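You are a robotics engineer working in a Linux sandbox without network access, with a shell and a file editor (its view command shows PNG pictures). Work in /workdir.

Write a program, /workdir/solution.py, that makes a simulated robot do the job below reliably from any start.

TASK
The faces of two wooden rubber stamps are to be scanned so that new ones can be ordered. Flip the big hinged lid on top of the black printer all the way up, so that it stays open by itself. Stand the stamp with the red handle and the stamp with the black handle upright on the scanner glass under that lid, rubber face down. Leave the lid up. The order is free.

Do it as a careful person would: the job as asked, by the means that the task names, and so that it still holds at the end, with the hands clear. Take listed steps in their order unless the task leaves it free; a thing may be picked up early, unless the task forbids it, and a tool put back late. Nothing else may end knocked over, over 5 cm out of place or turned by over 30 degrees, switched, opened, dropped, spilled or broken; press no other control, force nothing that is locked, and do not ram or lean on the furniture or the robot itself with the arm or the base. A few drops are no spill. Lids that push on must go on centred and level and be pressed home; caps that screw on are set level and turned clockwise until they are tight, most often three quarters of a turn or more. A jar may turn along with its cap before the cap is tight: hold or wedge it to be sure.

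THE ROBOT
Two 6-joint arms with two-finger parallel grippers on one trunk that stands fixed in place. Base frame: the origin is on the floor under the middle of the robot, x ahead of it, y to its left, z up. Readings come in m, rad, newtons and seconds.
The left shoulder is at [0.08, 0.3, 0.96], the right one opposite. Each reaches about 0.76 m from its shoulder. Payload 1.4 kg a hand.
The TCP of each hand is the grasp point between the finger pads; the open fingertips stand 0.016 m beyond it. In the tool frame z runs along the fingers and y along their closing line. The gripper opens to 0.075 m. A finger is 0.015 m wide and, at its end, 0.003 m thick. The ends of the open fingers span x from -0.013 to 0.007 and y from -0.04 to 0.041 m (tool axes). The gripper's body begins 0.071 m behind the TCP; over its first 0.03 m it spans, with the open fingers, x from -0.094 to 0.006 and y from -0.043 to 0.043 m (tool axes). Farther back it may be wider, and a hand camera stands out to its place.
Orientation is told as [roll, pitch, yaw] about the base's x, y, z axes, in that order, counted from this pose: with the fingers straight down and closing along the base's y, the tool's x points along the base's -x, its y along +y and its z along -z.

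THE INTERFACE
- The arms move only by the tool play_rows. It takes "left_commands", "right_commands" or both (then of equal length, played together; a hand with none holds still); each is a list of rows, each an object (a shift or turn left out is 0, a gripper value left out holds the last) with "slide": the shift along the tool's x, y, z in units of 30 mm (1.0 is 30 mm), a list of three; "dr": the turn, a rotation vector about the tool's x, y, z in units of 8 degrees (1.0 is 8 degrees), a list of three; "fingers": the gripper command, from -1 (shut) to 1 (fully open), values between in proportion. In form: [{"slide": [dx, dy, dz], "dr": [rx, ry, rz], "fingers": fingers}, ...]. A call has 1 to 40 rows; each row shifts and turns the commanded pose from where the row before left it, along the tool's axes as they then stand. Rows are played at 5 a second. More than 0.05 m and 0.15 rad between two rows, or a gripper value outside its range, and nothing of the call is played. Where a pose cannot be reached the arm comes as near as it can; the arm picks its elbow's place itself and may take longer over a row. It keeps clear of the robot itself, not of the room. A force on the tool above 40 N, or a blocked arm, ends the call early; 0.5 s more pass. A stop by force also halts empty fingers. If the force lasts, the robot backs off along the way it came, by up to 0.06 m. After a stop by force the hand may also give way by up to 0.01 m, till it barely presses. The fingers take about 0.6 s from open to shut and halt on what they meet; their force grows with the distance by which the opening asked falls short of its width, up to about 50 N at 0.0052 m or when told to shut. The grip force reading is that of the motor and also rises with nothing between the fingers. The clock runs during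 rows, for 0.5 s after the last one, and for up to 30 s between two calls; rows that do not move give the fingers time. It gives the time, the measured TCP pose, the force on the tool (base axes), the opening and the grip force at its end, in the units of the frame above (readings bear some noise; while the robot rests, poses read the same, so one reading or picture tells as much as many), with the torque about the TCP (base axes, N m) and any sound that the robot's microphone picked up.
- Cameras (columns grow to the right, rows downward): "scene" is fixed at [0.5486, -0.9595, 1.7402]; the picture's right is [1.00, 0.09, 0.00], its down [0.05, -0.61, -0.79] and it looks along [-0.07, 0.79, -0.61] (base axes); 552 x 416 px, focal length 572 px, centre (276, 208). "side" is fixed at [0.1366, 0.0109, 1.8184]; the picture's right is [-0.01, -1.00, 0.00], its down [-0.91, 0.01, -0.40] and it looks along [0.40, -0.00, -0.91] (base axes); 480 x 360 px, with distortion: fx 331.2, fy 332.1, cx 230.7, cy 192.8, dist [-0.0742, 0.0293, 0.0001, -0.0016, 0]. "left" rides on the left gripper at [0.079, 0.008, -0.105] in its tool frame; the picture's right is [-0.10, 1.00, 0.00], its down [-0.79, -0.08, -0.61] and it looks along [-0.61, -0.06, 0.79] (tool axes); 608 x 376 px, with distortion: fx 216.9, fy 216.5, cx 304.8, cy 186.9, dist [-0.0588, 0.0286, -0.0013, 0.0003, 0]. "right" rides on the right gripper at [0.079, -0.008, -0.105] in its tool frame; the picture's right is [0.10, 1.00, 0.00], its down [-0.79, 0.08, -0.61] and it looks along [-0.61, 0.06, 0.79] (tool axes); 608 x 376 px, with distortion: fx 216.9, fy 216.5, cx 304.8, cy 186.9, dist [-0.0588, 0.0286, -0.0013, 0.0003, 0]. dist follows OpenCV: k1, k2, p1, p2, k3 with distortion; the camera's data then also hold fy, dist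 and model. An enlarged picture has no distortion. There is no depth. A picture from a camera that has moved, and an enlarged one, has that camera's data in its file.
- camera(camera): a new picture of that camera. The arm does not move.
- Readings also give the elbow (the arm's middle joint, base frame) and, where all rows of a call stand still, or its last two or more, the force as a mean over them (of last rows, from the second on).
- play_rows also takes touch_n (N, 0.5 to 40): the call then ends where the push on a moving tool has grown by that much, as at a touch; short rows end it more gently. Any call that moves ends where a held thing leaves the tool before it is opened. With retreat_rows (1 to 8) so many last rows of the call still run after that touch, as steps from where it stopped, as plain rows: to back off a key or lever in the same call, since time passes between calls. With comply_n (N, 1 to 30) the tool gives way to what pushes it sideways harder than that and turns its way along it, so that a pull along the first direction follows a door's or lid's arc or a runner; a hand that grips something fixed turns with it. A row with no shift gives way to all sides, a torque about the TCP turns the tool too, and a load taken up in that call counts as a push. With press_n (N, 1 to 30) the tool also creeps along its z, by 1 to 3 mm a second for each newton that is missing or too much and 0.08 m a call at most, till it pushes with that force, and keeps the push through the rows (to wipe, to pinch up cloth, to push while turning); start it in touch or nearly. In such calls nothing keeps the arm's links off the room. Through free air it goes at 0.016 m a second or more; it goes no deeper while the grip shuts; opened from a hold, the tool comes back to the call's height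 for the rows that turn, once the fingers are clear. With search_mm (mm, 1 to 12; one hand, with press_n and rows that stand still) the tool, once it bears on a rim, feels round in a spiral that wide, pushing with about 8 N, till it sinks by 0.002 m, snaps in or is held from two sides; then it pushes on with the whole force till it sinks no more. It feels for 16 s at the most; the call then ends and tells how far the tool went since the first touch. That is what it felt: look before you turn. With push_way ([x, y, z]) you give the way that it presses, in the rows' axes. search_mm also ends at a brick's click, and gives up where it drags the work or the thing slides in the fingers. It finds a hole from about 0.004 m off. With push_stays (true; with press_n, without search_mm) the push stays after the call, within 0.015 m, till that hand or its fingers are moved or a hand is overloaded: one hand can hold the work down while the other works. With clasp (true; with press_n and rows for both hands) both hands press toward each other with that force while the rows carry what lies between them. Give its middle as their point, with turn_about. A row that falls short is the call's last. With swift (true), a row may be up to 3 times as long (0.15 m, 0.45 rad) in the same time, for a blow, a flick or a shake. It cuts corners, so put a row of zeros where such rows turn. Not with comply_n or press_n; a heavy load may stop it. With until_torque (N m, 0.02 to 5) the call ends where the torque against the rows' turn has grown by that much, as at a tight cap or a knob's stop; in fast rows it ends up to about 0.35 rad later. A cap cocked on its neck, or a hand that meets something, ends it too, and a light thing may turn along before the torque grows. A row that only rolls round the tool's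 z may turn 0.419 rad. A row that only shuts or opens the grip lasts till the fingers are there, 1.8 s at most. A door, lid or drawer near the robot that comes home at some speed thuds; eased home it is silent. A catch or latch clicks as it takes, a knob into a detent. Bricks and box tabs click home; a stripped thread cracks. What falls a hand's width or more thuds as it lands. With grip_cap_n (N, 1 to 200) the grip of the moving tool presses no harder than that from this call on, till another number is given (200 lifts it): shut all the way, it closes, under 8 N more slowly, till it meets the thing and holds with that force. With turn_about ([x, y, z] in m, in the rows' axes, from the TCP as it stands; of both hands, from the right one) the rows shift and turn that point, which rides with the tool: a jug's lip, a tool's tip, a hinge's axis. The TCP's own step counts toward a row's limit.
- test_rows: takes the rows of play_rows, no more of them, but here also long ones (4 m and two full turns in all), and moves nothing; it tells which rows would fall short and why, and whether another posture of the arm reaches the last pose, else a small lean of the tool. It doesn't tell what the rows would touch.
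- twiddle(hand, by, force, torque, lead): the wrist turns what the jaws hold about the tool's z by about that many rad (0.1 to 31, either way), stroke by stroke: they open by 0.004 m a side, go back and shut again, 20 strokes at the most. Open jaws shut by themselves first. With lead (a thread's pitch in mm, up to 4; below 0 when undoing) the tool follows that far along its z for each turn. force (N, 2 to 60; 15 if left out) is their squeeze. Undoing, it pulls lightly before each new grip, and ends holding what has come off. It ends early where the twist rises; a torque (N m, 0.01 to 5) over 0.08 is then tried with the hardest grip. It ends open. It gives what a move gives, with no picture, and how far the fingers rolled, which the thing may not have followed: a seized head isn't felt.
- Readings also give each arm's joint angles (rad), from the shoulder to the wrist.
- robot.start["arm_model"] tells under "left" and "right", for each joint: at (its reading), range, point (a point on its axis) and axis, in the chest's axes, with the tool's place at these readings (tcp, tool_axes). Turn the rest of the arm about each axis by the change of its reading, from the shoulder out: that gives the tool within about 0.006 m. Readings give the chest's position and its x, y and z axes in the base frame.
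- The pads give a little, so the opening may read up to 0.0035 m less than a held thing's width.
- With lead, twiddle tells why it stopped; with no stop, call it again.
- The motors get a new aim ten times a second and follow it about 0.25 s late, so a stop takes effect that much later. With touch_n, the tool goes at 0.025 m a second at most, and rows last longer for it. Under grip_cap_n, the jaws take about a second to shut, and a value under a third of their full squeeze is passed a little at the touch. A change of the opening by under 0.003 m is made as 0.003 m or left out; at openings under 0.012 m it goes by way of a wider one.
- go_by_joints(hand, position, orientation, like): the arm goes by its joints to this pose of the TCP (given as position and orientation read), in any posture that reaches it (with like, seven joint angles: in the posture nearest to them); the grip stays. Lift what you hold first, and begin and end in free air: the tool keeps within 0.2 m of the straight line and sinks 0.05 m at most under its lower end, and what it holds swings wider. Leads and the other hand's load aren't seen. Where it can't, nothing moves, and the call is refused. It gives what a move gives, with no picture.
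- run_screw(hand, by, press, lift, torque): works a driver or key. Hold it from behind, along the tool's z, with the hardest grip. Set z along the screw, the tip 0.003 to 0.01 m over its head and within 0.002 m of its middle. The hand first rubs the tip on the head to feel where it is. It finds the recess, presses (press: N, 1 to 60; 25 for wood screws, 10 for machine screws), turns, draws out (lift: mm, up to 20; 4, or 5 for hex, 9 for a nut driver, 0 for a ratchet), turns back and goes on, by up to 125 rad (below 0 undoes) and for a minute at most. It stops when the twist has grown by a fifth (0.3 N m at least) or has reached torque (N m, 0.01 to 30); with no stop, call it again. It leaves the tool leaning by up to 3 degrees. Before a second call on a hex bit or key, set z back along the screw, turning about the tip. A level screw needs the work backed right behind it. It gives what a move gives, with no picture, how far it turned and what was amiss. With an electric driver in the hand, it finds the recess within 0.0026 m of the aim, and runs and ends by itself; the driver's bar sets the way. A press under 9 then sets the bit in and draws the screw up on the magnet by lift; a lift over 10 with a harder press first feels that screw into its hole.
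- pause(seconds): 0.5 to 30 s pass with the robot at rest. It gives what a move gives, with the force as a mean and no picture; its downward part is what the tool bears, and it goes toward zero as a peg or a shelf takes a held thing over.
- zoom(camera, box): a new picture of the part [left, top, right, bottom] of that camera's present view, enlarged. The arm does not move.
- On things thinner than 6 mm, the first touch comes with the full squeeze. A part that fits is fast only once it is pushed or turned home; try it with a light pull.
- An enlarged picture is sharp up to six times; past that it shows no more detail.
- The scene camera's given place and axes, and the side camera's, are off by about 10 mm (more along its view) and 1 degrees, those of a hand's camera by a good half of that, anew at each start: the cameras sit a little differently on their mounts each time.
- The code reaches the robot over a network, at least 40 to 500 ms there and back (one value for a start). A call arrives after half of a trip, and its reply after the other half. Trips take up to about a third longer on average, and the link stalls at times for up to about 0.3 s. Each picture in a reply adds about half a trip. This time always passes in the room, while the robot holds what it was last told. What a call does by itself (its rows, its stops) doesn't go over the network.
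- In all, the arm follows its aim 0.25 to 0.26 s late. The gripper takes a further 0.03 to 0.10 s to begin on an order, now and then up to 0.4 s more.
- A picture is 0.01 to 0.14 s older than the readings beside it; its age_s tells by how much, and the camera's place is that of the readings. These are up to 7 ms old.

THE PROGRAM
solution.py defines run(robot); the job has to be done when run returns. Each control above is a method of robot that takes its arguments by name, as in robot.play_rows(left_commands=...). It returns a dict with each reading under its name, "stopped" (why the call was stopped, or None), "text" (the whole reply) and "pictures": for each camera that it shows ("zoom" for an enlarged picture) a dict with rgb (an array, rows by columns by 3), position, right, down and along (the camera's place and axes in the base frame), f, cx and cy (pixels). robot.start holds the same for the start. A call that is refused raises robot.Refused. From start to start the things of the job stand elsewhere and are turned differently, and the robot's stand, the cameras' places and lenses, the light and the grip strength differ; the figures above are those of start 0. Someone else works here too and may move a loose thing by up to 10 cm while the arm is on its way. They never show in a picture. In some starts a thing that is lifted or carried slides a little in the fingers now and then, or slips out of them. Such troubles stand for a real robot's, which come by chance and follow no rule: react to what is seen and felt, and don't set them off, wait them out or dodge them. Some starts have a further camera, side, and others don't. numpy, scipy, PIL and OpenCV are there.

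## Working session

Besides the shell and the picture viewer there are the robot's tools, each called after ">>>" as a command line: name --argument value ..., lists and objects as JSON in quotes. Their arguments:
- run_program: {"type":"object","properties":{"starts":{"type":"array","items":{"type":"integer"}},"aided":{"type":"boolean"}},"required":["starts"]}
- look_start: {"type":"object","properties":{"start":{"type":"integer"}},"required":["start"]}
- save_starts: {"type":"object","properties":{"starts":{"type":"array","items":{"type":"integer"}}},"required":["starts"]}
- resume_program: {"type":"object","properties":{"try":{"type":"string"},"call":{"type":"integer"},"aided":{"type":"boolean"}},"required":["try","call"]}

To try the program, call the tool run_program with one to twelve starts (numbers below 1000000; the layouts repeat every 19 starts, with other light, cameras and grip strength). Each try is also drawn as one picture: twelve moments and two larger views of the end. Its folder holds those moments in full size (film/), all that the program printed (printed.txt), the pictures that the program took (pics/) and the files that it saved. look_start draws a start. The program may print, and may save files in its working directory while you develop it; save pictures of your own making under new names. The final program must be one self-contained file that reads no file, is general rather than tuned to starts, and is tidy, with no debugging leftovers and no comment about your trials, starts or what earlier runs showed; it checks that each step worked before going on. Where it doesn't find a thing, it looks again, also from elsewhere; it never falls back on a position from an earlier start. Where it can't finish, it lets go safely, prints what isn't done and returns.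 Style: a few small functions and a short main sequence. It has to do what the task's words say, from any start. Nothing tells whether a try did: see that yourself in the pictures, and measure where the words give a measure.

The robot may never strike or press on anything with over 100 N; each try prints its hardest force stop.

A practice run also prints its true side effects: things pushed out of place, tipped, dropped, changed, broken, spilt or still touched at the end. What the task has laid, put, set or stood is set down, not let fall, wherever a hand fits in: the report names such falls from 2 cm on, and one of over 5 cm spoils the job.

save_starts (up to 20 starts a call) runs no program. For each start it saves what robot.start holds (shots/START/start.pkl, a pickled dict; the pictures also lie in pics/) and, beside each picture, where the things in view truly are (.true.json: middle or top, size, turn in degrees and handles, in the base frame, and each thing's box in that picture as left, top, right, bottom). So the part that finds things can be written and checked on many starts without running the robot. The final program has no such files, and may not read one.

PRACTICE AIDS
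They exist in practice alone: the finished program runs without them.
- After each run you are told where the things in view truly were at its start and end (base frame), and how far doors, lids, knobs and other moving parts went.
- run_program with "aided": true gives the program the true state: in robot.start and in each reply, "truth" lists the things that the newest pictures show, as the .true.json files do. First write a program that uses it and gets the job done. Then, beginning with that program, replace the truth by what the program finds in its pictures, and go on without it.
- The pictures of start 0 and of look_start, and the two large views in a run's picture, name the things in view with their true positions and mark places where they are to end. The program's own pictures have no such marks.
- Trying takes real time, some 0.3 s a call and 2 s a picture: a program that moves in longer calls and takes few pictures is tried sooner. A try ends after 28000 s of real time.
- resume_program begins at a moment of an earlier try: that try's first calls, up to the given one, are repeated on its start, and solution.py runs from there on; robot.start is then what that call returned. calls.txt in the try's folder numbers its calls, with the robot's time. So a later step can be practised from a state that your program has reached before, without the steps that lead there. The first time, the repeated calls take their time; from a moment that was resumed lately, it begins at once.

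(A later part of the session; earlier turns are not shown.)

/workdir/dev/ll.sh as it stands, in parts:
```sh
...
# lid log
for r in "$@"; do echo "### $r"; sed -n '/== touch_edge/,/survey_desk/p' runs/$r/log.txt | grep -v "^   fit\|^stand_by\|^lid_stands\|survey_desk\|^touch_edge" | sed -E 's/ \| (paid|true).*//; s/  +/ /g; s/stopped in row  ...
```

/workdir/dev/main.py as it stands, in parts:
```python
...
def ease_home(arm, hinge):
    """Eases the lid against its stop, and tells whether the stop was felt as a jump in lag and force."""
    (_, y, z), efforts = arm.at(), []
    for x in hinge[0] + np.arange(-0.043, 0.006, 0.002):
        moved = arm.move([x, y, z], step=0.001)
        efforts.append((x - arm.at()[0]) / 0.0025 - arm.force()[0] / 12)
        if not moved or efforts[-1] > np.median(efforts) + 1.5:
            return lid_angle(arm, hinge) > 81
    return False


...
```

```bash
cd /workdir && cat > /tmp/t23.py <<'E'
import glob,re,numpy as np
N=lambda s:np.array(re.findall(r'-?\d+\.?\d*(?:e-?\d+)?',s),float)
for r in sorted(glob.glob('runs/0[34]*')):
    try: L=open(r+'/log.txt').read().splitlines()
    except: continue
    rows=[]
    for l in L:
        if l.startswith('ease_home') and ' lid ' in l:
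            rows.append((-N(re.search(r' e (\[[^]]*\])',l)[1])[0],-N(re.search(r'F (\[[^]]*\])',l)[1])[0],float(re.search(r' lid (\S+)',l)[1]),float(re.search(r'el(\d+)',l)[1]),'limit' in l,N(re.search(r'piv (\[[^]]*\])',l)[1])[0]))
        elif rows and l.startswith('== raise'): break
    if not rows or rows[-1][2]<80: continue
    a=np.array(rows,float); e=a[:,0]/2.5+a[:,1]/12
    x1=np.array([e[i]-np.median(e[:i+1]) for i in range(len(e))]); x3=np.array([e[max(0,i-2):i+1].mean()-np.median(e[:i+1]) for i in range(len(e))])
    free=a[:,2]<87.6
    print(r[5:].replace('_start',':'),'n',len(e),'free max1 %.1f max3 %.2f'%(x1[free].max(initial=0),x3[free].max(initial=0)),'| at stop x3',x3[~free].round(1),'F',a[~free,1].astype(int),'el%d'%a[-1,3],'STOP' if a[-1,4] else '')
E
python3 /tmp/t23.py
```

```text
030:57 n 16 free max1 0.6 max3 0.22 | at stop x3 [-0.   0.6] F [14 26] el70 
030:58 n 18 free max1 0.5 max3 0.41 | at stop x3 [0.2 0.5 0.8 1.7] F [10 18 14 29] el73 
030:62 n 12 free max1 0.4 max3 0.00 | at stop x3 [-0.   0.4  0.2] F [13 26 -3] el46 STOP
030:69 n 11 free max1 0.1 max3 0.02 | at stop x3 [-0.1  0.2  0.7] F [10 15 18] el94 
030:72 n 14 free max1 0.4 max3 0.28 | at stop x3 [0.2 0.4 1. ] F [10 16 21] el80 
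030:75 n 22 free max1 0.5 max3 0.26 | at stop x3 [ 0.1  0.  -0.1 -0.4 -0.6 -1.  -1.1] F [10  6  8 -3  3 -6 -4] el28 
032:2000 n 12 free max1 0.2 max3 0.06 | at stop x3 [-0.1  0.2  0.2] F [12 22 -3] el46 STOP
032:2008 n 14 free max1 0.4 max3 0.29 | at stop x3 [0.2 0.4 0.9] F [15 15 24] el74 
041:2000 n 13 free max1 0.4 max3 0.14 | at stop x3 [-0.   0.   0.5  0.6] F [13 12 24 -1] el46 STOP
041:2007 n 10 free max1 0.5 max3 0.09 | at stop x3 [0.  0.5 1. ] F [ 9 14 19] el96 
041:2008 n 15 free max1 0.4 max3 0.19 | at stop x3 [0.  0.6] F [10 19] el74 
041:62 n 12 free max1 0.6 max3 0.11 | at stop x3 [0.2 0.6] F [20 28] el47 
041:69 n 10 free max1 0.1 max3 0.09 | at stop x3 [0.  0.4 1. ] F [12 18 17] el96 
041:75 n 23 free max1 0.6 max3 0.35 | at stop x3 [-1.4] F [-1] el23 
042:2008 n 16 free max1 0.3 max3 0.14 | at stop x3 [0.2 0.5 1.4] F [13 18 27] el74 
042:2501 n 9 free max1 0.0 max3 0.00 | at stop x3 [-0.1  0.2  0.8] F [ 8 16 20] el97 
042:2502 n 15 free max1 0.5 max3 0.12 | at stop x3 [-0.1  0.2  0.7] F [11 16 19] el74 
042:2503 n 7 free max1 0.5 max3 0.16 | at stop x3 [0.3 1. ] F [ 9 18] el94 
042:75 n 22 free max1 0.3 max3 0.10 | at stop x3 [-0.1 -0.1  0.  -0.5 -1.  -1.5 -1.2] F [10 10 16 -8 -6  1  4] el29 
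045:2007 n 8 free max1 0.1 max3 0.00 | at stop x3 [-0.   0.4  0.9] F [10 17 18] el96 
045:2008 n 16 free max1 0.3 max3 0.16 | at stop x3 [-0.2  0.1  0.6  0.9  1.1  1.   1.5] F [10 13 23 18 19 20 28] el74 
045:2500 n 18 free max1 0.5 max3 0.25 | at stop x3 [-0.   0.3  0.8] F [11 18 25] el63 
045:2503 n 8 free max1 0.3 max3 0.02 | at stop x3 [-0.1  0.4  0.9  1.5] F [11 17 18 19] el93 
045:2506 n 11 free max1 0.0 max3 0.00 | at stop x3 [-0.1 -0.1  0.2  0.6  0.5  0.6  0.6  0.6] F [12 17 17 26 17 25 23  4] el42 STOP
045:2510 n 17 free max1 0.3 max3 0.17 | at stop x3 [0.2 0.3 0.7 0.9 1.2 0.9] F [21 16 25 24 29  7] el45 STOP
```

```bash
cd /workdir && grep -h "stopped in" runs/045_start2008/log.txt runs/045_start2500/log.txt | sed -E 's/ \| (paid|true).*//; s/  +/ /g; s/\] \[[-0-9. ]*\] F/] F/; s/; the commanded pose.* lid/ lid/' | cut -c1-190; sed -i 's/efforts\[-1\] > np.median(efforts) + 1.5/efforts[-1] > np.median(efforts) + 1/' dev/main.py && grep -n "np.median(efforts)" dev/main.py && cp dev/main.py dev/main_v10.py && cp dev/main.py solution.py && python3 -c "import solution" && awk 'length>130' solution.py | wc -l
```

```text
prise_lid:544 t59 [ 0.0133 -0.0672 -0.0109] e [ -7.4 -26.5 -27.8] F [-0. 0. -1.] w 0.06 el136 stopped in row 3 (right hand): the held thing left the tool lid 4.8 piv [0.789, -0.152]
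prise_lid:544 t66 [ 0.0233 -0.0656 -0.0098] e [ -7.2 -22.3 -33.7] F [ 1. 1. -0.] w 0.06 el133 stopped in row 4 (right hand): the held thing left the tool lid 6.5 piv [0.789, -0.152]
prise_lid:544 t74 [ 0.0324 -0.0627 -0.0005] e [ -6.9 -19.5 -32.3] F [ 0. 0. -0.] w 0.0592 el131 stopped in row 4 (right hand): the held thing left the tool lid 10.0 piv [0.789, -0.152]
prise_lid:544 t58 [ 0.0258 -0.0616 -0.0256] e [ -8.2 -17.8 -32. ] F [-0. -0. 1.] w 0.0605 el127 stopped in row 3 (right hand): the held thing left the tool lid 6.0 piv [0.791, -0.102]
prise_lid:544 t66 [ 0.0339 -0.0623 -0.0159] e [ -8.4 -18. -27.5] F [ 0. -1. 1.] w 0.0602 el125 stopped in row 3 (right hand): the held thing left the tool lid 8.9 piv [0.791, -0.102]
raise_lid:589 t74 [ 0.0557 -0.0643 0.0378] e [ -6.8 -22.8 -23. ] F [-1. -1. 1.] w 0.0602 el118 stopped in row 5 (right hand): the held thing left the tool lid 21.7 piv [0.793, -0.102]
581:        if not moved or efforts[-1] > np.median(efforts) + 1:
0
```

>>> run_program --starts '[3000,3001,3002,3003,3004,3005,3006,3007,3008,3009]'

```text
start 3000: the program ran to its end; ended at 226 s after 137 calls; force stops 1, the hardest at 45 N; side effects: none; picture: runs/046_start3000/film.png
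truly, at the start (base frame, m): scanner lid middle [0.714, -0.02, 0.855], turned to -0.0 degrees (shut 0.0, open 88.0); paid stamp middle [0.449, 0.249, 0.754], turned -60.0 degrees; scanner glass top [0.713, -0.02, 0.842], turned -90.0 degrees; true copy stamp middle [0.611, 0.412, 0.754], turned -62.0 degrees; printer power key middle [0.611, -0.204, 0.864], slid to -0.0 (shut 0.0, open 0.002); handwritten note middle [0.595, -0.354, 0.75], its own corners [[0.502, -0.402, 0.75], [0.676, -0.421, 0.75], [0.688, -0.306, 0.75], [0.514, -0.288, 0.75]], 100% lying open; printer copy key middle [0.637, -0.204, 0.864], slid to -0.0 (shut 0.0, open 0.002); printer test page key middle [0.663, -0.204, 0.864], slid to -0.0 (shut 0.0, open 0.002); usb lead middle [0.594, -0.493, 0.768]; printer head cleaning key middle [0.689, -0.204, 0.864], slid to -0.0 (shut 0.0, open 0.002); paper slip middle [0.474, -0.045, 0.72], its own corners [[0.465, -0.095, 0.72], [0.524, -0.03, 0.72], [0.484, 0.006, 0.72], [0.425, -0.059, 0.72]], 100% lying open; printer output flap middle [0.585, -0.052, 0.787], turned to 0.0 degrees (shut 0.0, open 88.0); calculator zero key middle [0.511, -0.587, 0.781], slid to -0.0 (shut 0.0, open 0.002); calculator point key middle [0.53, -0.59, 0.781], slid to -0.0 (shut 0.0, open 0.002); power strip switch middle [0.717, -0.381, 0.783], turned to 12.0 degrees (shut -12.0, open 12.0); calculator double zero key middle [0.507, -0.607, 0.781], slid to -0.0 (shut 0.0, open 0.002)
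truly, at the end (base frame, m): scanner lid middle [0.838, -0.018, 0.987], turned to 88.0 degrees (shut 0.0, open 88.0); paid stamp middle [0.672, 0.004, 0.876], turned -75.0 degrees; scanner glass top [0.723, -0.018, 0.842], turned -90.0 degrees; true copy stamp middle [0.703, 0.061, 0.876], turned -96.0 degrees; printer power key middle [0.621, -0.202, 0.864], slid to -0.0 (shut 0.0, open 0.002); printer copy key middle [0.647, -0.202, 0.864], slid to -0.0 (shut 0.0, open 0.002); handwritten note middle [0.595, -0.354, 0.75], its own corners [[0.502, -0.402, 0.75], [0.676, -0.42, 0.75], [0.688, -0.306, 0.75], [0.514, -0.288, 0.75]], 100% lying open; printer test page key middle [0.673, -0.202, 0.864], slid to -0.0 (shut 0.0, open 0.002); usb lead middle [0.594, -0.493, 0.768]; calculator zero key middle [0.511, -0.587, 0.781], slid to -0.0 (shut 0.0, open 0.002); printer head cleaning key middle [0.699, -0.202, 0.864], slid to -0.0 (shut 0.0, open 0.002); calculator point key middle [0.53, -0.59, 0.781], slid to -0.0 (shut 0.0, open 0.002); calculator double zero key middle [0.507, -0.607, 0.781], slid to -0.0 (shut 0.0, open 0.002); calculator all clear key middle [0.549, -0.594, 0.781], slid to -0.0 (shut 0.0, open 0.002); calculator one key middle [0.526, -0.611, 0.781], slid to -0.0 (shut 0.0, open 0.002); calculator clear entry key middle [0.567, -0.598, 0.781], slid to -0.0 (shut 0.0, open 0.002)
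truly, parts that move: scanner lid turns from 0 (shut) to 88 (open) degrees: -0 at the start, -0 to 88 on the way, 88 at the end; printer power key slides from 0 (shut) to 2 (open) mm: -0 at the start, -0 to -0 on the way, -0 at the end; printer copy key slides from 0 (shut) to 2 (open) mm: -0 at the start, -0 to -0 on the way, -0 at the end; printer test page key slides from 0 (shut) to 2 (open) mm: -0 at the start, -0 to -0 on the way, -0 at the end; printer head cleaning key slides from 0 (shut) to 2 (open) mm: -0 at the start, -0 to -0 on the way, -0 at the end; printer output flap turns from 0 (shut) to 88 (open) degrees: 0 at the start, 0 to 0 on the way, 0 at the end; calculator zero key slides from 0 (shut) to 2 (open) mm: -0 at the start, -0 to -0 on the way, -0 at the end; calculator point key slides from 0 (shut) to 2 (open) mm: -0 at the start, -0 to -0 on the way, -0 at the end

start 3001: the program ran to its end; ended at 213 s after 150 calls; force stops 0; side effects: none; picture: runs/046_start3001/film.png
truly, at the start (base frame, m): scanner lid middle [0.714, -0.07, 0.855], turned to -0.0 degrees (shut 0.0, open 88.0); paid stamp middle [0.399, 0.13, 0.754], turned 163.0 degrees; scanner glass top [0.713, -0.07, 0.842], turned -90.0 degrees; true copy stamp middle [0.473, 0.164, 0.754], turned 128.0 degrees; printer power key middle [0.611, -0.254, 0.864], slid to -0.0 (shut 0.0, open 0.002); printer copy key middle [0.637, -0.254, 0.864], slid to -0.0 (shut 0.0, open 0.002); handwritten note middle [0.595, -0.404, 0.75], its own corners [[0.502, -0.452, 0.75], [0.676, -0.471, 0.75], [0.688, -0.356, 0.75], [0.514, -0.338, 0.75]], 100% lying open; printer test page key middle [0.663, -0.254, 0.864], slid to -0.0 (shut 0.0, open 0.002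); paper slip middle [0.474, -0.095, 0.72], its own corners [[0.465, -0.145, 0.72], [0.524, -0.08, 0.72], [0.484, -0.044, 0.72], [0.425, -0.109, 0.72]], 100% lying open; printer output flap middle [0.585, -0.102, 0.787], turned to 0.0 degrees (shut 0.0, open 88.0); printer head cleaning key middle [0.689, -0.254, 0.864], slid to -0.0 (shut 0.0, open 0.002); usb lead middle [0.594, -0.543, 0.768]; paper cassette middle [0.659, -0.102, 0.734], slid to 0.0 (shut 0.0, open 0.165); power strip switch middle [0.717, -0.431, 0.783], turned to 12.0 degrees (shut -12.0, open 12.0); calculator zero key middle [0.511, -0.637, 0.781], slid to -0.0 (shut 0.0, open 0.002); wad of copy paper middle [0.673, -0.102, 0.733], turned -90.0 degrees
truly, at the end (base frame, m): scanner lid middle [0.829, -0.069, 0.987], turned to 88.0 degrees (shut 0.0, open 88.0); paid stamp middle [0.666, -0.041, 0.876], turned -178.0 degrees; scanner glass top [0.714, -0.07, 0.842], turned -90.0 degrees; true copy stamp middle [0.698, 0.023, 0.876], turned 122.0 degrees; printer power key middle [0.613, -0.254, 0.864], slid to -0.0 (shut 0.0, open 0.002); printer copy key middle [0.639, -0.254, 0.864], slid to -0.0 (shut 0.0, open 0.002); printer test page key middle [0.665, -0.254, 0.864], slid to -0.0 (shut 0.0, open 0.002); handwritten note middle [0.595, -0.404, 0.75], its own corners [[0.502, -0.452, 0.75], [0.676, -0.471, 0.75], [0.688, -0.356, 0.75], [0.514, -0.338, 0.75]], 100% lying open; printer head cleaning key middle [0.691, -0.254, 0.864], slid to -0.0 (shut 0.0, open 0.002); printer output flap middle [0.587, -0.103, 0.787], turned to 0.0 degrees (shut 0.0, open 88.0); paper slip middle [0.474, -0.095, 0.72], its own corners [[0.465, -0.145, 0.72], [0.524, -0.08, 0.72], [0.484, -0.044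, 0.72], [0.425, -0.109, 0.72]], 100% lying open; usb lead middle [0.594, -0.543, 0.768]; calculator zero key middle [0.511, -0.637, 0.781], slid to -0.0 (shut 0.0, open 0.002); calculator point key middle [0.53, -0.64, 0.781], slid to -0.0 (shut 0.0, open 0.002); power strip switch middle [0.717, -0.431, 0.783], turned to 12.0 degrees (shut -12.0, open 12.0); calculator double zero key middle [0.507, -0.657, 0.781], slid to -0.0 (shut 0.0, open 0.002)
truly, parts that move: scanner lid turns from 0 (shut) to 88 (open) degrees: -0 at the start, -0 to 88 on the way, 88 at the end; printer power key slides from 0 (shut) to 2 (open) mm: -0 at the start, -0 to -0 on the way, -0 at the end; printer copy key slides from 0 (shut) to 2 (open) mm: -0 at the start, -0 to -0 on the way, -0 at the end; printer test page key slides from 0 (shut) to 2 (open) mm: -0 at the start, -0 to -0 on the way, -0 at the end; printer output flap turns from 0 (shut) to 88 (open) degrees: 0 at the start, 0 to 0 on the way, 0 at the end; printer head cleaning key slides from 0 (shut) to 2 (open) mm: -0 at the start, -0 to -0 on the way, -0 at the end; paper cassette slides from 0 (shut) to 165 (open) mm: 0 at the start, 0 to 0 on the way, 0 at the end; power strip switch turns from -12 (shut) to 12 (open) degrees: 12 at the start, 12 to 12 on the way, 12 at the end

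start 3002: the program ran to its end; ended at 211 s after 152 calls; force stops 0; side effects: none; picture: runs/046_start3002/film.png
truly, at the start (base frame, m): scanner lid middle [0.664, -0.07, 0.855], turned to -0.0 degrees (shut 0.0, open 88.0); paid stamp middle [0.396, 0.277, 0.754], turned -145.0 degrees; scanner glass top [0.663, -0.07, 0.842], turned -90.0 degrees; true copy stamp middle [0.481, 0.225, 0.754], turned -118.0 degrees; printer power key middle [0.561, -0.254, 0.864], slid to -0.0 (shut 0.0, open 0.002); printer copy key middle [0.587, -0.254, 0.864], slid to -0.0 (shut 0.0, open 0.002); printer test page key middle [0.613, -0.254, 0.864], slid to -0.0 (shut 0.0, open 0.002); handwritten note middle [0.545, -0.404, 0.75], its own corners [[0.452, -0.452, 0.75], [0.626, -0.471, 0.75], [0.638, -0.356, 0.75], [0.464, -0.338, 0.75]], 100% lying open; printer head cleaning key middle [0.639, -0.254, 0.864], slid to -0.0 (shut 0.0, open 0.002); printer output flap middle [0.535, -0.102, 0.787], turned to 0.0 degrees (shut 0.0, open 88.0); paper slip middle [0.424, -0.095, 0.72], its own corners [[0.415, -0.145, 0.72], [0.474, -0.08, 0.72], [0.434, -0.044, 0.72], [0.375, -0.109, 0.72]], 100% lying open; usb lead middle [0.544, -0.543, 0.768]; paper cassette middle [0.609, -0.102, 0.734], slid to 0.0 (shut 0.0, open 0.165); wad of copy paper middle [0.623, -0.102, 0.733], turned -90.0 degrees; printer plug middle [0.711, -0.421, 0.784], turned 12.0 degrees; printer cord middle [0.73, -0.338, 0.763]
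truly, at the end (base frame, m): scanner lid middle [0.785, -0.07, 0.987], turned to 88.0 degrees (shut 0.0, open 88.0); paid stamp middle [0.621, -0.055, 0.876], turned -136.0 degrees; scanner glass top [0.67, -0.068, 0.842], turned -91.0 degrees; true copy stamp middle [0.66, 0.005, 0.876], turned -133.0 degrees; printer power key middle [0.564, -0.25, 0.864], slid to -0.0 (shut 0.0, open 0.002); printer copy key middle [0.59, -0.25, 0.864], slid to -0.0 (shut 0.0, open 0.002); printer test page key middle [0.616, -0.251, 0.864], slid to -0.0 (shut 0.0, open 0.002); printer head cleaning key middle [0.642, -0.251, 0.864], slid to -0.0 (shut 0.0, open 0.002); handwritten note middle [0.545, -0.404, 0.75], its own corners [[0.452, -0.452, 0.75], [0.626, -0.471, 0.75], [0.638, -0.356, 0.75], [0.464, -0.338, 0.75]], 100% lying open; printer output flap middle [0.542, -0.097, 0.787], turned to 0.0 degrees (shut 0.0, open 88.0); usb lead middle [0.544, -0.543, 0.768]; paper slip middle [0.424, -0.095, 0.72], its own corners [[0.415, -0.145, 0.72], [0.474, -0.08, 0.72], [0.434, -0.044, 0.72], [0.375, -0.109, 0.72]], 100% lying open; power strip switch middle [0.667, -0.431, 0.783], turned to 12.0 degrees (shut -12.0, open 12.0); calculator zero key middle [0.461, -0.637, 0.781], slid to -0.0 (shut 0.0, open 0.002); calculator point key middle [0.48, -0.64, 0.781], slid to -0.0 (shut 0.0, open 0.002); calculator all clear key middle [0.499, -0.644, 0.781], slid to -0.0 (shut 0.0, open 0.002)
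truly, parts that move: scanner lid turns from 0 (shut) to 88 (open) degrees: -0 at the start, -0 to 88 on the way, 88 at the end; printer power key slides from 0 (shut) to 2 (open) mm: -0 at the start, -0 to -0 on the way, -0 at the end; printer copy key slides from 0 (shut) to 2 (open) mm: -0 at the start, -0 to -0 on the way, -0 at the end; printer test page key slides from 0 (shut) to 2 (open) mm: -0 at the start, -0 to -0 on the way, -0 at the end; printer head cleaning key slides from 0 (shut) to 2 (open) mm: -0 at the start, -0 to -0 on the way, -0 at the end; printer output flap turns from 0 (shut) to 88 (open) degrees: 0 at the start, 0 to 0 on the way, 0 at the end; paper cassette slides from 0 (shut) to 165 (open) mm: 0 at the start, 0 to 0 on the way, 0 at the end; ink port flap turns from 0 (shut) to 100 (open) degrees: -0 at the start, -0 to -0 on the way, -0 at the end

start 3003: the program ran to its end; ended at 260 s after 154 calls; force stops 0; side effects: none; picture: runs/046_start3003/film.png
truly, at the start (base frame, m): scanner lid middle [0.664, -0.12, 0.855], turned to -0.0 degrees (shut 0.0, open 88.0); paid stamp middle [0.407, 0.137, 0.754], turned -58.0 degrees; scanner glass top [0.663, -0.12, 0.842], turned -90.0 degrees; true copy stamp middle [0.467, 0.305, 0.754], turned 129.0 degrees; printer power key middle [0.561, -0.304, 0.864], slid to -0.0 (shut 0.0, open 0.002); printer copy key middle [0.587, -0.304, 0.864], slid to -0.0 (shut 0.0, open 0.002); printer test page key middle [0.613, -0.304, 0.864], slid to -0.0 (shut 0.0, open 0.002); printer output flap middle [0.535, -0.152, 0.787], turned to 0.0 degrees (shut 0.0, open 88.0); paper slip middle [0.424, -0.145, 0.72], its own corners [[0.415, -0.195, 0.72], [0.474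, -0.13, 0.72], [0.434, -0.094, 0.72], [0.375, -0.159, 0.72]], 100% lying open; printer head cleaning key middle [0.639, -0.304, 0.864], slid to -0.0 (shut 0.0, open 0.002); handwritten note middle [0.545, -0.454, 0.75], its own corners [[0.452, -0.502, 0.75], [0.626, -0.521, 0.75], [0.638, -0.406, 0.75], [0.464, -0.388, 0.75]], 100% lying open; paper cassette middle [0.609, -0.152, 0.734], slid to 0.0 (shut 0.0, open 0.165); wad of copy paper middle [0.623, -0.152, 0.733], turned -90.0 degrees; power strip switch middle [0.667, -0.481, 0.783], turned to 12.0 degrees (shut -12.0, open 12.0); usb lead middle [0.544, -0.593, 0.768]; printer middle [0.681, -0.152, 0.794], turned -90.0 degrees
truly, at the end (base frame, m): scanner lid middle [0.784, -0.119, 0.987], turned to 88.0 degrees (shut 0.0, open 88.0); paid stamp middle [0.649, -0.05, 0.876], turned -73.0 degrees; scanner glass top [0.67, -0.117, 0.842], turned -91.0 degrees; true copy stamp middle [0.611, -0.107, 0.876], turned 96.0 degrees; printer power key middle [0.563, -0.299, 0.864], slid to -0.0 (shut 0.0, open 0.002); printer copy key middle [0.589, -0.299, 0.864], slid to -0.0 (shut 0.0, open 0.002); printer test page key middle [0.615, -0.3, 0.864], slid to -0.0 (shut 0.0, open 0.002); printer head cleaning key middle [0.641, -0.301, 0.864], slid to -0.0 (shut 0.0, open 0.002); printer output flap middle [0.541, -0.146, 0.787], turned to 0.0 degrees (shut 0.0, open 88.0); handwritten note middle [0.545, -0.454, 0.75], its own corners [[0.452, -0.502, 0.75], [0.626, -0.521, 0.75], [0.638, -0.406, 0.75], [0.464, -0.388, 0.75]], 100% lying open; paper slip middle [0.424, -0.145, 0.72], its own corners [[0.415, -0.195, 0.72], [0.474, -0.13, 0.72], [0.434, -0.094, 0.72], [0.375, -0.159, 0.72]], 100% lying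 open; usb lead middle [0.544, -0.593, 0.768]; power strip switch middle [0.667, -0.481, 0.783], turned to 12.0 degrees (shut -12.0, open 12.0); paper cassette middle [0.615, -0.148, 0.734], slid to 0.0 (shut 0.0, open 0.165); wad of copy paper middle [0.629, -0.148, 0.733], turned -91.0 degrees; printer plug middle [0.711, -0.471, 0.784], turned 12.0 degrees
truly, parts that move: scanner lid turns from 0 (shut) to 88 (open) degrees: -0 at the start, -0 to 88 on the way, 88 at the end; printer power key slides from 0 (shut) to 2 (open) mm: -0 at the start, -0 to -0 on the way, -0 at the end; printer copy key slides from 0 (shut) to 2 (open) mm: -0 at the start, -0 to -0 on the way, -0 at the end; printer test page key slides from 0 (shut) to 2 (open) mm: -0 at the start, -0 to -0 on the way, -0 at the end; printer output flap turns from 0 (shut) to 88 (open) degrees: 0 at the start, 0 to 0 on the way, 0 at the end; printer head cleaning key slides from 0 (shut) to 2 (open) mm: -0 at the start, -0 to -0 on the way, -0 at the end; paper cassette slides from 0 (shut) to 165 (open) mm: 0 at the start, 0 to 0 on the way, 0 at the end; power strip switch turns from -12 (shut) to 12 (open) degrees: 12 at the start, 12 to 12 on the way, 12 at the end

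start 3004: the program ran to its end; ended at 251 s after 155 calls; force stops 1, the hardest at 40 N; side effects: none; picture: runs/046_start3004/film.png
truly, at the start (base frame, m): scanner lid middle [0.714, -0.12, 0.855], turned to -0.0 degrees (shut 0.0, open 88.0); paid stamp middle [0.41, 0.15, 0.754], turned 158.0 degrees; scanner glass top [0.713, -0.12, 0.842], turned -90.0 degrees; true copy stamp middle [0.592, 0.072, 0.754], turned -146.0 degrees; printer power key middle [0.611, -0.304, 0.864], slid to -0.0 (shut 0.0, open 0.002); paper slip middle [0.474, -0.145, 0.72], its own corners [[0.465, -0.195, 0.72], [0.524, -0.13, 0.72], [0.484, -0.094, 0.72], [0.425, -0.159, 0.72]], 100% lying open; printer copy key middle [0.637, -0.304, 0.864], slid to -0.0 (shut 0.0, open 0.002); printer output flap middle [0.585, -0.152, 0.787], turned to 0.0 degrees (shut 0.0, open 88.0); printer test page key middle [0.663, -0.304, 0.864], slid to -0.0 (shut 0.0, open 0.002); handwritten note middle [0.595, -0.454, 0.75], its own corners [[0.502, -0.502, 0.75], [0.676, -0.521, 0.75], [0.688, -0.406, 0.75], [0.514, -0.388, 0.75]], 100% lying open; printer head cleaning key middle [0.689, -0.304, 0.864], slid to -0.0 (shut 0.0, open 0.002); paper cassette middle [0.659, -0.152, 0.734], slid to 0.0 (shut 0.0, open 0.165); wad of copy paper middle [0.673, -0.152, 0.733], turned -90.0 degrees; usb lead middle [0.594, -0.593, 0.768]; power strip switch middle [0.717, -0.481, 0.783], turned to 12.0 degrees (shut -12.0, open 12.0); printer middle [0.731, -0.152, 0.794], turned -90.0 degrees
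truly, at the end (base frame, m): scanner lid middle [0.833, -0.12, 0.987], turned to 88.0 degrees (shut 0.0, open 88.0); paid stamp middle [0.705, -0.038, 0.876], turned 176.0 degrees; scanner glass top [0.718, -0.123, 0.842], turned -89.0 degrees; true copy stamp middle [0.665, -0.093, 0.876], turned -158.0 degrees; printer power key middle [0.62, -0.309, 0.864], slid to -0.0 (shut 0.0, open 0.002); printer copy key middle [0.646, -0.308, 0.864], slid to -0.0 (shut 0.0, open 0.002); printer test page key middle [0.672, -0.308, 0.864], slid to -0.0 (shut 0.0, open 0.002); printer output flap middle [0.591, -0.158, 0.787], turned to 0.0 degrees (shut 0.0, open 88.0); printer head cleaning key middle [0.698, -0.307, 0.864], slid to -0.0 (shut 0.0, open 0.002); paper slip middle [0.474, -0.145, 0.72], its own corners [[0.465, -0.195, 0.72], [0.524, -0.13, 0.72], [0.484, -0.094, 0.72], [0.425, -0.159, 0.72]], 100% lying open; handwritten note middle [0.595, -0.454, 0.75], its own corners [[0.502, -0.502, 0.75], [0.676, -0.52, 0.75], [0.688, -0.406, 0.75], [0.514, -0.388, 0.75]], 100% lying open; usb lead middle [0.594, -0.593, 0.768]; paper cassette middle [0.665, -0.156, 0.734], slid to 0.0 (shut 0.0, open 0.165); power strip switch middle [0.717, -0.476, 0.783], turned to 12.0 degrees (shut -12.0, open 12.0); wad of copy paper middle [0.679, -0.156, 0.733], turned -89.0 degrees; calculator zero key middle [0.511, -0.687, 0.781], slid to -0.0 (shut 0.0, open 0.002)
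truly, parts that move: scanner lid turns from 0 (shut) to 88 (open) degrees: -0 at the start, -0 to 88 on the way, 88 at the end; printer power key slides from 0 (shut) to 2 (open) mm: -0 at the start, -0 to -0 on the way, -0 at the end; printer copy key slides from 0 (shut) to 2 (open) mm: -0 at the start, -0 to -0 on the way, -0 at the end; printer output flap turns from 0 (shut) to 88 (open) degrees: 0 at the start, 0 to 0 on the way, 0 at the end; printer test page key slides from 0 (shut) to 2 (open) mm: -0 at the start, -0 to -0 on the way, -0 at the end; printer head cleaning key slides from 0 (shut) to 2 (open) mm: -0 at the start, -0 to -0 on the way, -0 at the end; paper cassette slides from 0 (shut) to 165 (open) mm: 0 at the start, 0 to 0 on the way, 0 at the end; power strip switch turns from -12 (shut) to 12 (open) degrees: 12 at the start, 12 to 12 on the way, 12 at the end

start 3005: the program ran to its end; ended at 225 s after 163 calls; force stops 0; side effects: none; picture: runs/046_start3005/film.png
truly, at the start (base frame, m): scanner lid middle [0.664, -0.12, 0.855], turned to -0.0 degrees (shut 0.0, open 88.0); paid stamp middle [0.498, 0.175, 0.754], turned -22.0 degrees; scanner glass top [0.663, -0.12, 0.842], turned -90.0 degrees; true copy stamp middle [0.52, 0.247, 0.754], turned 109.0 degrees; printer power key middle [0.561, -0.304, 0.864], slid to -0.0 (shut 0.0, open 0.002); printer copy key middle [0.587, -0.304, 0.864], slid to -0.0 (shut 0.0, open 0.002); printer test page key middle [0.613, -0.304, 0.864], slid to -0.0 (shut 0.0, open 0.002); printer output flap middle [0.535, -0.152, 0.787], turned to 0.0 degrees (shut 0.0, open 88.0); paper slip middle [0.424, -0.145, 0.72], its own corners [[0.415, -0.195, 0.72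], [0.474, -0.13, 0.72], [0.434, -0.094, 0.72], [0.375, -0.159, 0.72]], 100% lying open; printer head cleaning key middle [0.639, -0.304, 0.864], slid to -0.0 (shut 0.0, open 0.002); handwritten note middle [0.545, -0.454, 0.75], its own corners [[0.452, -0.502, 0.75], [0.626, -0.521, 0.75], [0.638, -0.406, 0.75], [0.464, -0.388, 0.75]], 100% lying open; paper cassette middle [0.609, -0.152, 0.734], slid to 0.0 (shut 0.0, open 0.165); wad of copy paper middle [0.623, -0.152, 0.733], turned -90.0 degrees; power strip switch middle [0.667, -0.481, 0.783], turned to 12.0 degrees (shut -12.0, open 12.0); usb lead middle [0.544, -0.593, 0.768]; printer middle [0.681, -0.152, 0.794], turned -90.0 degrees
truly, at the end (base frame, m): scanner lid middle [0.787, -0.119, 0.987], turned to 88.0 degrees (shut 0.0, open 88.0); paid stamp middle [0.616, -0.101, 0.876], turned -43.0 degrees; scanner glass top [0.672, -0.12, 0.842], turned -90.0 degrees; true copy stamp middle [0.656, -0.043, 0.876], turned 85.0 degrees; printer power key middle [0.571, -0.305, 0.864], slid to -0.0 (shut 0.0, open 0.002); printer copy key middle [0.597, -0.305, 0.864], slid to -0.0 (shut 0.0, open 0.002); printer test page key middle [0.623, -0.305, 0.864], slid to -0.0 (shut 0.0, open 0.002); printer head cleaning key middle [0.649, -0.305, 0.864], slid to -0.0 (shut 0.0, open 0.002); printer output flap middle [0.545, -0.153, 0.787], turned to 0.0 degrees (shut 0.0, open 88.0); handwritten note middle [0.545, -0.454, 0.75], its own corners [[0.452, -0.502, 0.75], [0.626, -0.52, 0.75], [0.638, -0.406, 0.75], [0.464, -0.388, 0.75]], 100% lying open; paper slip middle [0.424, -0.145, 0.72], its own corners [[0.415, -0.195, 0.72], [0.474, -0.13, 0.72], [0.434, -0.094, 0.72], [0.375, -0.159, 0.72]],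 100% lying open; usb lead middle [0.544, -0.593, 0.768]; power strip switch middle [0.667, -0.476, 0.783], turned to 12.0 degrees (shut -12.0, open 12.0); paper cassette middle [0.618, -0.153, 0.734], slid to 0.0 (shut 0.0, open 0.165); wad of copy paper middle [0.632, -0.153, 0.733], turned -90.0 degrees; printer plug middle [0.711, -0.468, 0.784], turned 10.0 degrees
truly, parts that move: scanner lid turns from 0 (shut) to 88 (open) degrees: -0 at the start, -0 to 88 on the way, 88 at the end; printer power key slides from 0 (shut) to 2 (open) mm: -0 at the start, -0 to -0 on the way, -0 at the end; printer copy key slides from 0 (shut) to 2 (open) mm: -0 at the start, -0 to -0 on the way, -0 at the end; printer test page key slides from 0 (shut) to 2 (open) mm: -0 at the start, -0 to -0 on the way, -0 at the end; printer output flap turns from 0 (shut) to 88 (open) degrees: 0 at the start, 0 to 0 on the way, 0 at the end; printer head cleaning key slides from 0 (shut) to 2 (open) mm: -0 at the start, -0 to -0 on the way, -0 at the end; paper cassette slides from 0 (shut) to 165 (open) mm: 0 at the start, 0 to 0 on the way, 0 at the end; power strip switch turns from -12 (shut) to 12 (open) degrees: 12 at the start, 12 to 12 on the way, 12 at the end

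start 3006: the program ran to its end; ended at 190 s after 147 calls; force stops 0; side effects: none; picture: runs/046_start3006/film.png
truly, at the start (base frame, m): scanner lid middle [0.714, -0.12, 0.855], turned to -0.0 degrees (shut 0.0, open 88.0); paid stamp middle [0.44, 0.084, 0.754], turned 40.0 degrees; scanner glass top [0.713, -0.12, 0.842], turned -90.0 degrees; true copy stamp middle [0.475, 0.162, 0.754], turned -30.0 degrees; printer power key middle [0.611, -0.304, 0.864], slid to -0.0 (shut 0.0, open 0.002); printer copy key middle [0.637, -0.304, 0.864], slid to -0.0 (shut 0.0, open 0.002); paper slip middle [0.474, -0.145, 0.72], its own corners [[0.465, -0.195, 0.72], [0.524, -0.13, 0.72], [0.484, -0.094, 0.72], [0.425, -0.159, 0.72]], 100% lying open; printer output flap middle [0.585, -0.152, 0.787], turned to 0.0 degrees (shut 0.0, open 88.0); printer test page key middle [0.663, -0.304, 0.864], slid to -0.0 (shut 0.0, open 0.002); handwritten note middle [0.595, -0.454, 0.75], its own corners [[0.502, -0.502, 0.75], [0.676, -0.521, 0.75], [0.688, -0.406, 0.75], [0.514, -0.388, 0.75]], 100% lying open; printer head cleaning key middle [0.689, -0.304, 0.864], slid to -0.0 (shut 0.0, open 0.002); paper cassette middle [0.659, -0.152, 0.734], slid to 0.0 (shut 0.0, open 0.165); wad of copy paper middle [0.673, -0.152, 0.733], turned -90.0 degrees; usb lead middle [0.594, -0.593, 0.768]; power strip switch middle [0.717, -0.481, 0.783], turned to 12.0 degrees (shut -12.0, open 12.0); printer middle [0.731, -0.152, 0.794], turned -90.0 degrees
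truly, at the end (base frame, m): scanner lid middle [0.83, -0.119, 0.987], turned to 88.0 degrees (shut 0.0, open 88.0); paid stamp middle [0.707, -0.047, 0.876], turned 42.0 degrees; scanner glass top [0.715, -0.121, 0.842], turned -89.0 degrees; true copy stamp middle [0.664, -0.096, 0.876], turned -45.0 degrees; printer power key middle [0.615, -0.306, 0.864], slid to -0.0 (shut 0.0, open 0.002); printer copy key middle [0.641, -0.306, 0.864], slid to -0.0 (shut 0.0, open 0.002); printer test page key middle [0.667, -0.306, 0.864], slid to -0.0 (shut 0.0, open 0.002); printer output flap middle [0.588, -0.154, 0.787], turned to 0.0 degrees (shut 0.0, open 88.0); paper slip middle [0.474, -0.145, 0.72], its own corners [[0.465, -0.195, 0.72], [0.524, -0.13, 0.72], [0.484, -0.094, 0.72], [0.425, -0.159, 0.72]], 100% lying open; printer head cleaning key middle [0.693, -0.305, 0.864], slid to -0.0 (shut 0.0, open 0.002); handwritten note middle [0.595, -0.454, 0.75], its own corners [[0.502, -0.502, 0.75], [0.676, -0.521, 0.75], [0.688, -0.406, 0.75], [0.514, -0.388, 0.75]], 100% lying open; usb lead middle [0.594, -0.593, 0.768]; paper cassette middle [0.662, -0.154, 0.734], slid to 0.0 (shut 0.0, open 0.165); wad of copy paper middle [0.676, -0.154, 0.733], turned -89.0 degrees; power strip switch middle [0.717, -0.481, 0.783], turned to 12.0 degrees (shut -12.0, open 12.0); calculator zero key middle [0.511, -0.687, 0.781], slid to -0.0 (shut 0.0, open 0.002)
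truly, parts that move: scanner lid turns from 0 (shut) to 88 (open) degrees: -0 at the start, -0 to 88 on the way, 88 at the end; printer power key slides from 0 (shut) to 2 (open) mm: -0 at the start, -0 to -0 on the way, -0 at the end; printer copy key slides from 0 (shut) to 2 (open) mm: -0 at the start, -0 to -0 on the way, -0 at the end; printer output flap turns from 0 (shut) to 88 (open) degrees: 0 at the start, 0 to 0 on the way, 0 at the end; printer test page key slides from 0 (shut) to 2 (open) mm: -0 at the start, -0 to -0 on the way, -0 at the end; printer head cleaning key slides from 0 (shut) to 2 (open) mm: -0 at the start, -0 to -0 on the way, -0 at the end; paper cassette slides from 0 (shut) to 165 (open) mm: 0 at the start, 0 to 0 on the way, 0 at the end; power strip switch turns from -12 (shut) to 12 (open) degrees: 12 at the start, 12 to 12 on the way, 12 at the end

start 3007: the program ran to its end; ended at 193 s after 147 calls; force stops 0; side effects: none; picture: runs/046_start3007/film.png
truly, at the start (base frame, m): scanner lid middle [0.714, -0.07, 0.855], turned to -0.0 degrees (shut 0.0, open 88.0); paid stamp middle [0.593, 0.191, 0.754], turned 108.0 degrees; scanner glass top [0.713, -0.07, 0.842], turned -90.0 degrees; true copy stamp middle [0.501, 0.214, 0.754], turned -96.0 degrees; printer power key middle [0.611, -0.254, 0.864], slid to -0.0 (shut 0.0, open 0.002); printer copy key middle [0.637, -0.254, 0.864], slid to -0.0 (shut 0.0, open 0.002); handwritten note middle [0.595, -0.404, 0.75], its own corners [[0.502, -0.452, 0.75], [0.676, -0.471, 0.75], [0.688, -0.356, 0.75], [0.514, -0.338, 0.75]], 100% lying open; printer test page key middle [0.663, -0.254, 0.864], slid to -0.0 (shut 0.0, open 0.002);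 paper slip middle [0.474, -0.095, 0.72], its own corners [[0.465, -0.145, 0.72], [0.524, -0.08, 0.72], [0.484, -0.044, 0.72], [0.425, -0.109, 0.72]], 100% lying open; printer output flap middle [0.585, -0.102, 0.787], turned to 0.0 degrees (shut 0.0, open 88.0); printer head cleaning key middle [0.689, -0.254, 0.864], slid to -0.0 (shut 0.0, open 0.002); usb lead middle [0.594, -0.543, 0.768]; power strip switch middle [0.717, -0.431, 0.783], turned to 12.0 degrees (shut -12.0, open 12.0); paper cassette middle [0.659, -0.102, 0.734], slid to 0.0 (shut 0.0, open 0.165); calculator zero key middle [0.511, -0.637, 0.781], slid to -0.0 (shut 0.0, open 0.002); wad of copy paper middle [0.673, -0.102, 0.733], turned -90.0 degrees
truly, at the end (base frame, m): scanner lid middle [0.834, -0.069, 0.987], turned to 88.0 degrees (shut 0.0, open 88.0); paid stamp middle [0.687, 0.012, 0.876], turned 94.0 degrees; scanner glass top [0.719, -0.072, 0.842], turned -89.0 degrees; true copy stamp middle [0.655, -0.052, 0.876], turned -116.0 degrees; printer power key middle [0.62, -0.258, 0.864], slid to -0.0 (shut 0.0, open 0.002); printer copy key middle [0.646, -0.257, 0.864], slid to -0.0 (shut 0.0, open 0.002); printer test page key middle [0.672, -0.257, 0.864], slid to -0.0 (shut 0.0, open 0.002); handwritten note middle [0.595, -0.404, 0.75], its own corners [[0.502, -0.452, 0.75], [0.676, -0.47, 0.75], [0.688, -0.356, 0.75], [0.514, -0.338, 0.75]], 100% lying open; printer head cleaning key middle [0.698, -0.256, 0.864], slid to -0.0 (shut 0.0, open 0.002); paper slip middle [0.474, -0.095, 0.72], its own corners [[0.465, -0.145, 0.72], [0.524, -0.08, 0.72], [0.484, -0.044, 0.72], [0.425, -0.109, 0.72]], 100% lying open; printer output flap middle [0.592, -0.106, 0.787],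 turned to 0.0 degrees (shut 0.0, open 88.0); usb lead middle [0.594, -0.543, 0.768]; calculator zero key middle [0.511, -0.637, 0.781], slid to -0.0 (shut 0.0, open 0.002); calculator point key middle [0.53, -0.64, 0.781], slid to -0.0 (shut 0.0, open 0.002); power strip switch middle [0.717, -0.426, 0.783], turned to 12.0 degrees (shut -12.0, open 12.0); calculator double zero key middle [0.507, -0.657, 0.781], slid to -0.0 (shut 0.0, open 0.002)
truly, parts that move: scanner lid turns from 0 (shut) to 88 (open) degrees: -0 at the start, -0 to 88 on the way, 88 at the end; printer power key slides from 0 (shut) to 2 (open) mm: -0 at the start, -0 to -0 on the way, -0 at the end; printer copy key slides from 0 (shut) to 2 (open) mm: -0 at the start, -0 to -0 on the way, -0 at the end; printer test page key slides from 0 (shut) to 2 (open) mm: -0 at the start, -0 to -0 on the way, -0 at the end; printer output flap turns from 0 (shut) to 88 (open) degrees: 0 at the start, 0 to 0 on the way, 0 at the end; printer head cleaning key slides from 0 (shut) to 2 (open) mm: -0 at the start, -0 to -0 on the way, -0 at the end; power strip switch turns from -12 (shut) to 12 (open) degrees: 12 at the start, 12 to 12 on the way, 12 at the end; paper cassette slides from 0 (shut) to 165 (open) mm: 0 at the start, 0 to 0 on the way, 0 at the end

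start 3008: the program ran to its end; ended at 199 s after 153 calls; force stops 0; side effects: none; picture: runs/046_start3008/film.png
truly, at the start (base frame, m): scanner lid middle [0.664, -0.07, 0.855], turned to -0.0 degrees (shut 0.0, open 88.0); paid stamp middle [0.502, 0.243, 0.754], turned 14.0 degrees; scanner glass top [0.663, -0.07, 0.842], turned -90.0 degrees; true copy stamp middle [0.412, 0.216, 0.754], turned -128.0 degrees; printer power key middle [0.561, -0.254, 0.864], slid to -0.0 (shut 0.0, open 0.002); printer copy key middle [0.587, -0.254, 0.864], slid to -0.0 (shut 0.0, open 0.002); printer test page key middle [0.613, -0.254, 0.864], slid to -0.0 (shut 0.0, open 0.002); handwritten note middle [0.545, -0.404, 0.75], its own corners [[0.452, -0.452, 0.75], [0.626, -0.471, 0.75], [0.638, -0.356, 0.75], [0.464, -0.338, 0.75]], 100% lying open; printer head cleaning key middle [0.639, -0.254, 0.864], slid to -0.0 (shut 0.0, open 0.002); printer output flap middle [0.535, -0.102, 0.787], turned to 0.0 degrees (shut 0.0, open 88.0); paper slip middle [0.424, -0.095, 0.72], its own corners [[0.415, -0.145, 0.72], [0.474, -0.08, 0.72], [0.434, -0.044, 0.72], [0.375, -0.109, 0.72]], 100% lying open; usb lead middle [0.544, -0.543, 0.768]; power strip switch middle [0.667, -0.431, 0.783], turned to 12.0 degrees (shut -12.0, open 12.0); paper cassette middle [0.609, -0.102, 0.734], slid to 0.0 (shut 0.0, open 0.165); wad of copy paper middle [0.623, -0.102, 0.733], turned -90.0 degrees; printer plug middle [0.711, -0.421, 0.784], turned 12.0 degrees
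truly, at the end (base frame, m): scanner lid middle [0.785, -0.069, 0.987], turned to 88.0 degrees (shut 0.0, open 88.0); paid stamp middle [0.661, 0.008, 0.876], turned -5.0 degrees; scanner glass top [0.67, -0.068, 0.842], turned -91.0 degrees; true copy stamp middle [0.623, -0.052, 0.876], turned -124.0 degrees; printer power key middle [0.565, -0.25, 0.864], slid to -0.0 (shut 0.0, open 0.002); printer copy key middle [0.591, -0.25, 0.864], slid to -0.0 (shut 0.0, open 0.002); printer test page key middle [0.617, -0.251, 0.864], slid to -0.0 (shut 0.0, open 0.002); printer head cleaning key middle [0.643, -0.251, 0.864], slid to -0.0 (shut 0.0, open 0.002); handwritten note middle [0.545, -0.404, 0.75], its own corners [[0.452, -0.452, 0.75], [0.626, -0.471, 0.75], [0.638, -0.356, 0.75], [0.464, -0.338, 0.75]], 100% lying open; printer output flap middle [0.542, -0.097, 0.787], turned to 0.0 degrees (shut 0.0, open 88.0); paper slip middle [0.424, -0.095, 0.72], its own corners [[0.415, -0.145, 0.72], [0.474, -0.08, 0.72], [0.434, -0.044, 0.72], [0.375, -0.109, 0.72]], 100% lying open; usb lead middle [0.544, -0.543, 0.768]; power strip switch middle [0.667, -0.431, 0.783], turned to 12.0 degrees (shut -12.0, open 12.0); calculator zero key middle [0.461, -0.637, 0.781], slid to -0.0 (shut 0.0, open 0.002); calculator point key middle [0.48, -0.64, 0.781], slid to -0.0 (shut 0.0, open 0.002); printer plug middle [0.711, -0.421, 0.784], turned 12.0 degrees
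truly, parts that move: scanner lid turns from 0 (shut) to 88 (open) degrees: -0 at the start, -0 to 88 on the way, 88 at the end; printer power key slides from 0 (shut) to 2 (open) mm: -0 at the start, -0 to -0 on the way, -0 at the end; printer copy key slides from 0 (shut) to 2 (open) mm: -0 at the start, -0 to -0 on the way, -0 at the end; printer test page key slides from 0 (shut) to 2 (open) mm: -0 at the start, -0 to -0 on the way, -0 at the end; printer head cleaning key slides from 0 (shut) to 2 (open) mm: -0 at the start, -0 to -0 on the way, -0 at the end; printer output flap turns from 0 (shut) to 88 (open) degrees: 0 at the start, 0 to 0 on the way, 0 at the end; power strip switch turns from -12 (shut) to 12 (open) degrees: 12 at the start, 12 to 12 on the way, 12 at the end; paper cassette slides from 0 (shut) to 165 (open) mm: 0 at the start, 0 to 0 on the way, 0 at the end

start 3009: the program ran to its end; ended at 252 s after 155 calls; force stops 0; side effects: none; picture: runs/046_start3009/film.png
truly, at the start (base frame, m): scanner lid middle [0.664, -0.07, 0.855], turned to -0.0 degrees (shut 0.0, open 88.0); paid stamp middle [0.505, 0.155, 0.754], turned 93.0 degrees; scanner glass top [0.663, -0.07, 0.842], turned -90.0 degrees; true copy stamp middle [0.428, 0.283, 0.754], turned 63.0 degrees; printer power key middle [0.561, -0.254, 0.864], slid to -0.0 (shut 0.0, open 0.002); printer copy key middle [0.587, -0.254, 0.864], slid to -0.0 (shut 0.0, open 0.002); printer test page key middle [0.613, -0.254, 0.864], slid to -0.0 (shut 0.0, open 0.002); handwritten note middle [0.545, -0.404, 0.75], its own corners [[0.452, -0.452, 0.75], [0.626, -0.471, 0.75], [0.638, -0.356, 0.75], [0.464, -0.338, 0.75]], 100% lying open; printer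 head cleaning key middle [0.639, -0.254, 0.864], slid to -0.0 (shut 0.0, open 0.002); printer output flap middle [0.535, -0.102, 0.787], turned to 0.0 degrees (shut 0.0, open 88.0); paper slip middle [0.424, -0.095, 0.72], its own corners [[0.415, -0.145, 0.72], [0.474, -0.08, 0.72], [0.434, -0.044, 0.72], [0.375, -0.109, 0.72]], 100% lying open; usb lead middle [0.544, -0.543, 0.768]; power strip switch middle [0.667, -0.431, 0.783], turned to 12.0 degrees (shut -12.0, open 12.0); paper cassette middle [0.609, -0.102, 0.734], slid to 0.0 (shut 0.0, open 0.165); wad of copy paper middle [0.623, -0.102, 0.733], turned -90.0 degrees; printer plug middle [0.711, -0.421, 0.784], turned 12.0 degrees
truly, at the end (base frame, m): scanner lid middle [0.782, -0.069, 0.987], turned to 88.0 degrees (shut 0.0, open 88.0); paid stamp middle [0.623, -0.049, 0.876], turned 79.0 degrees; scanner glass top [0.667, -0.068, 0.842], turned -91.0 degrees; true copy stamp middle [0.659, 0.008, 0.876], turned 39.0 degrees; printer power key middle [0.563, -0.251, 0.864], slid to -0.0 (shut 0.0, open 0.002); printer copy key middle [0.589, -0.251, 0.864], slid to -0.0 (shut 0.0, open 0.002); printer test page key middle [0.615, -0.252, 0.864], slid to -0.0 (shut 0.0, open 0.002); printer head cleaning key middle [0.641, -0.252, 0.864], slid to -0.0 (shut 0.0, open 0.002); handwritten note middle [0.545, -0.404, 0.75], its own corners [[0.452, -0.452, 0.75], [0.626, -0.471, 0.75], [0.638, -0.356, 0.75], [0.464, -0.338, 0.75]], 100% lying open; printer output flap middle [0.539, -0.099, 0.787], turned to 0.0 degrees (shut 0.0, open 88.0); usb lead middle [0.544, -0.543, 0.768]; paper slip middle [0.424, -0.095, 0.72], its own corners [[0.415, -0.145, 0.72], [0.474, -0.08, 0.72], [0.434, -0.044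, 0.72], [0.375, -0.109, 0.72]], 100% lying open; power strip switch middle [0.667, -0.431, 0.783], turned to 12.0 degrees (shut -12.0, open 12.0); calculator zero key middle [0.461, -0.637, 0.781], slid to -0.0 (shut 0.0, open 0.002); calculator point key middle [0.48, -0.64, 0.781], slid to -0.0 (shut 0.0, open 0.002); calculator all clear key middle [0.499, -0.644, 0.781], slid to -0.0 (shut 0.0, open 0.002)
truly, parts that move: scanner lid turns from 0 (shut) to 88 (open) degrees: -0 at the start, -0 to 88 on the way, 88 at the end; printer power key slides from 0 (shut) to 2 (open) mm: -0 at the start, -0 to -0 on the way, -0 at the end; printer copy key slides from 0 (shut) to 2 (open) mm: -0 at the start, -0 to -0 on the way, -0 at the end; printer test page key slides from 0 (shut) to 2 (open) mm: -0 at the start, -0 to -0 on the way, -0 at the end; printer head cleaning key slides from 0 (shut) to 2 (open) mm: -0 at the start, -0 to -0 on the way, -0 at the end; printer output flap turns from 0 (shut) to 88 (open) degrees: 0 at the start, 0 to 0 on the way, 0 at the end; power strip switch turns from -12 (shut) to 12 (open) degrees: 12 at the start, 12 to 12 on the way, 12 at the end; paper cassette slides from 0 (shut) to 165 (open) mm: 0 at the start, 0 to 0 on the way, 0 at the end
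```

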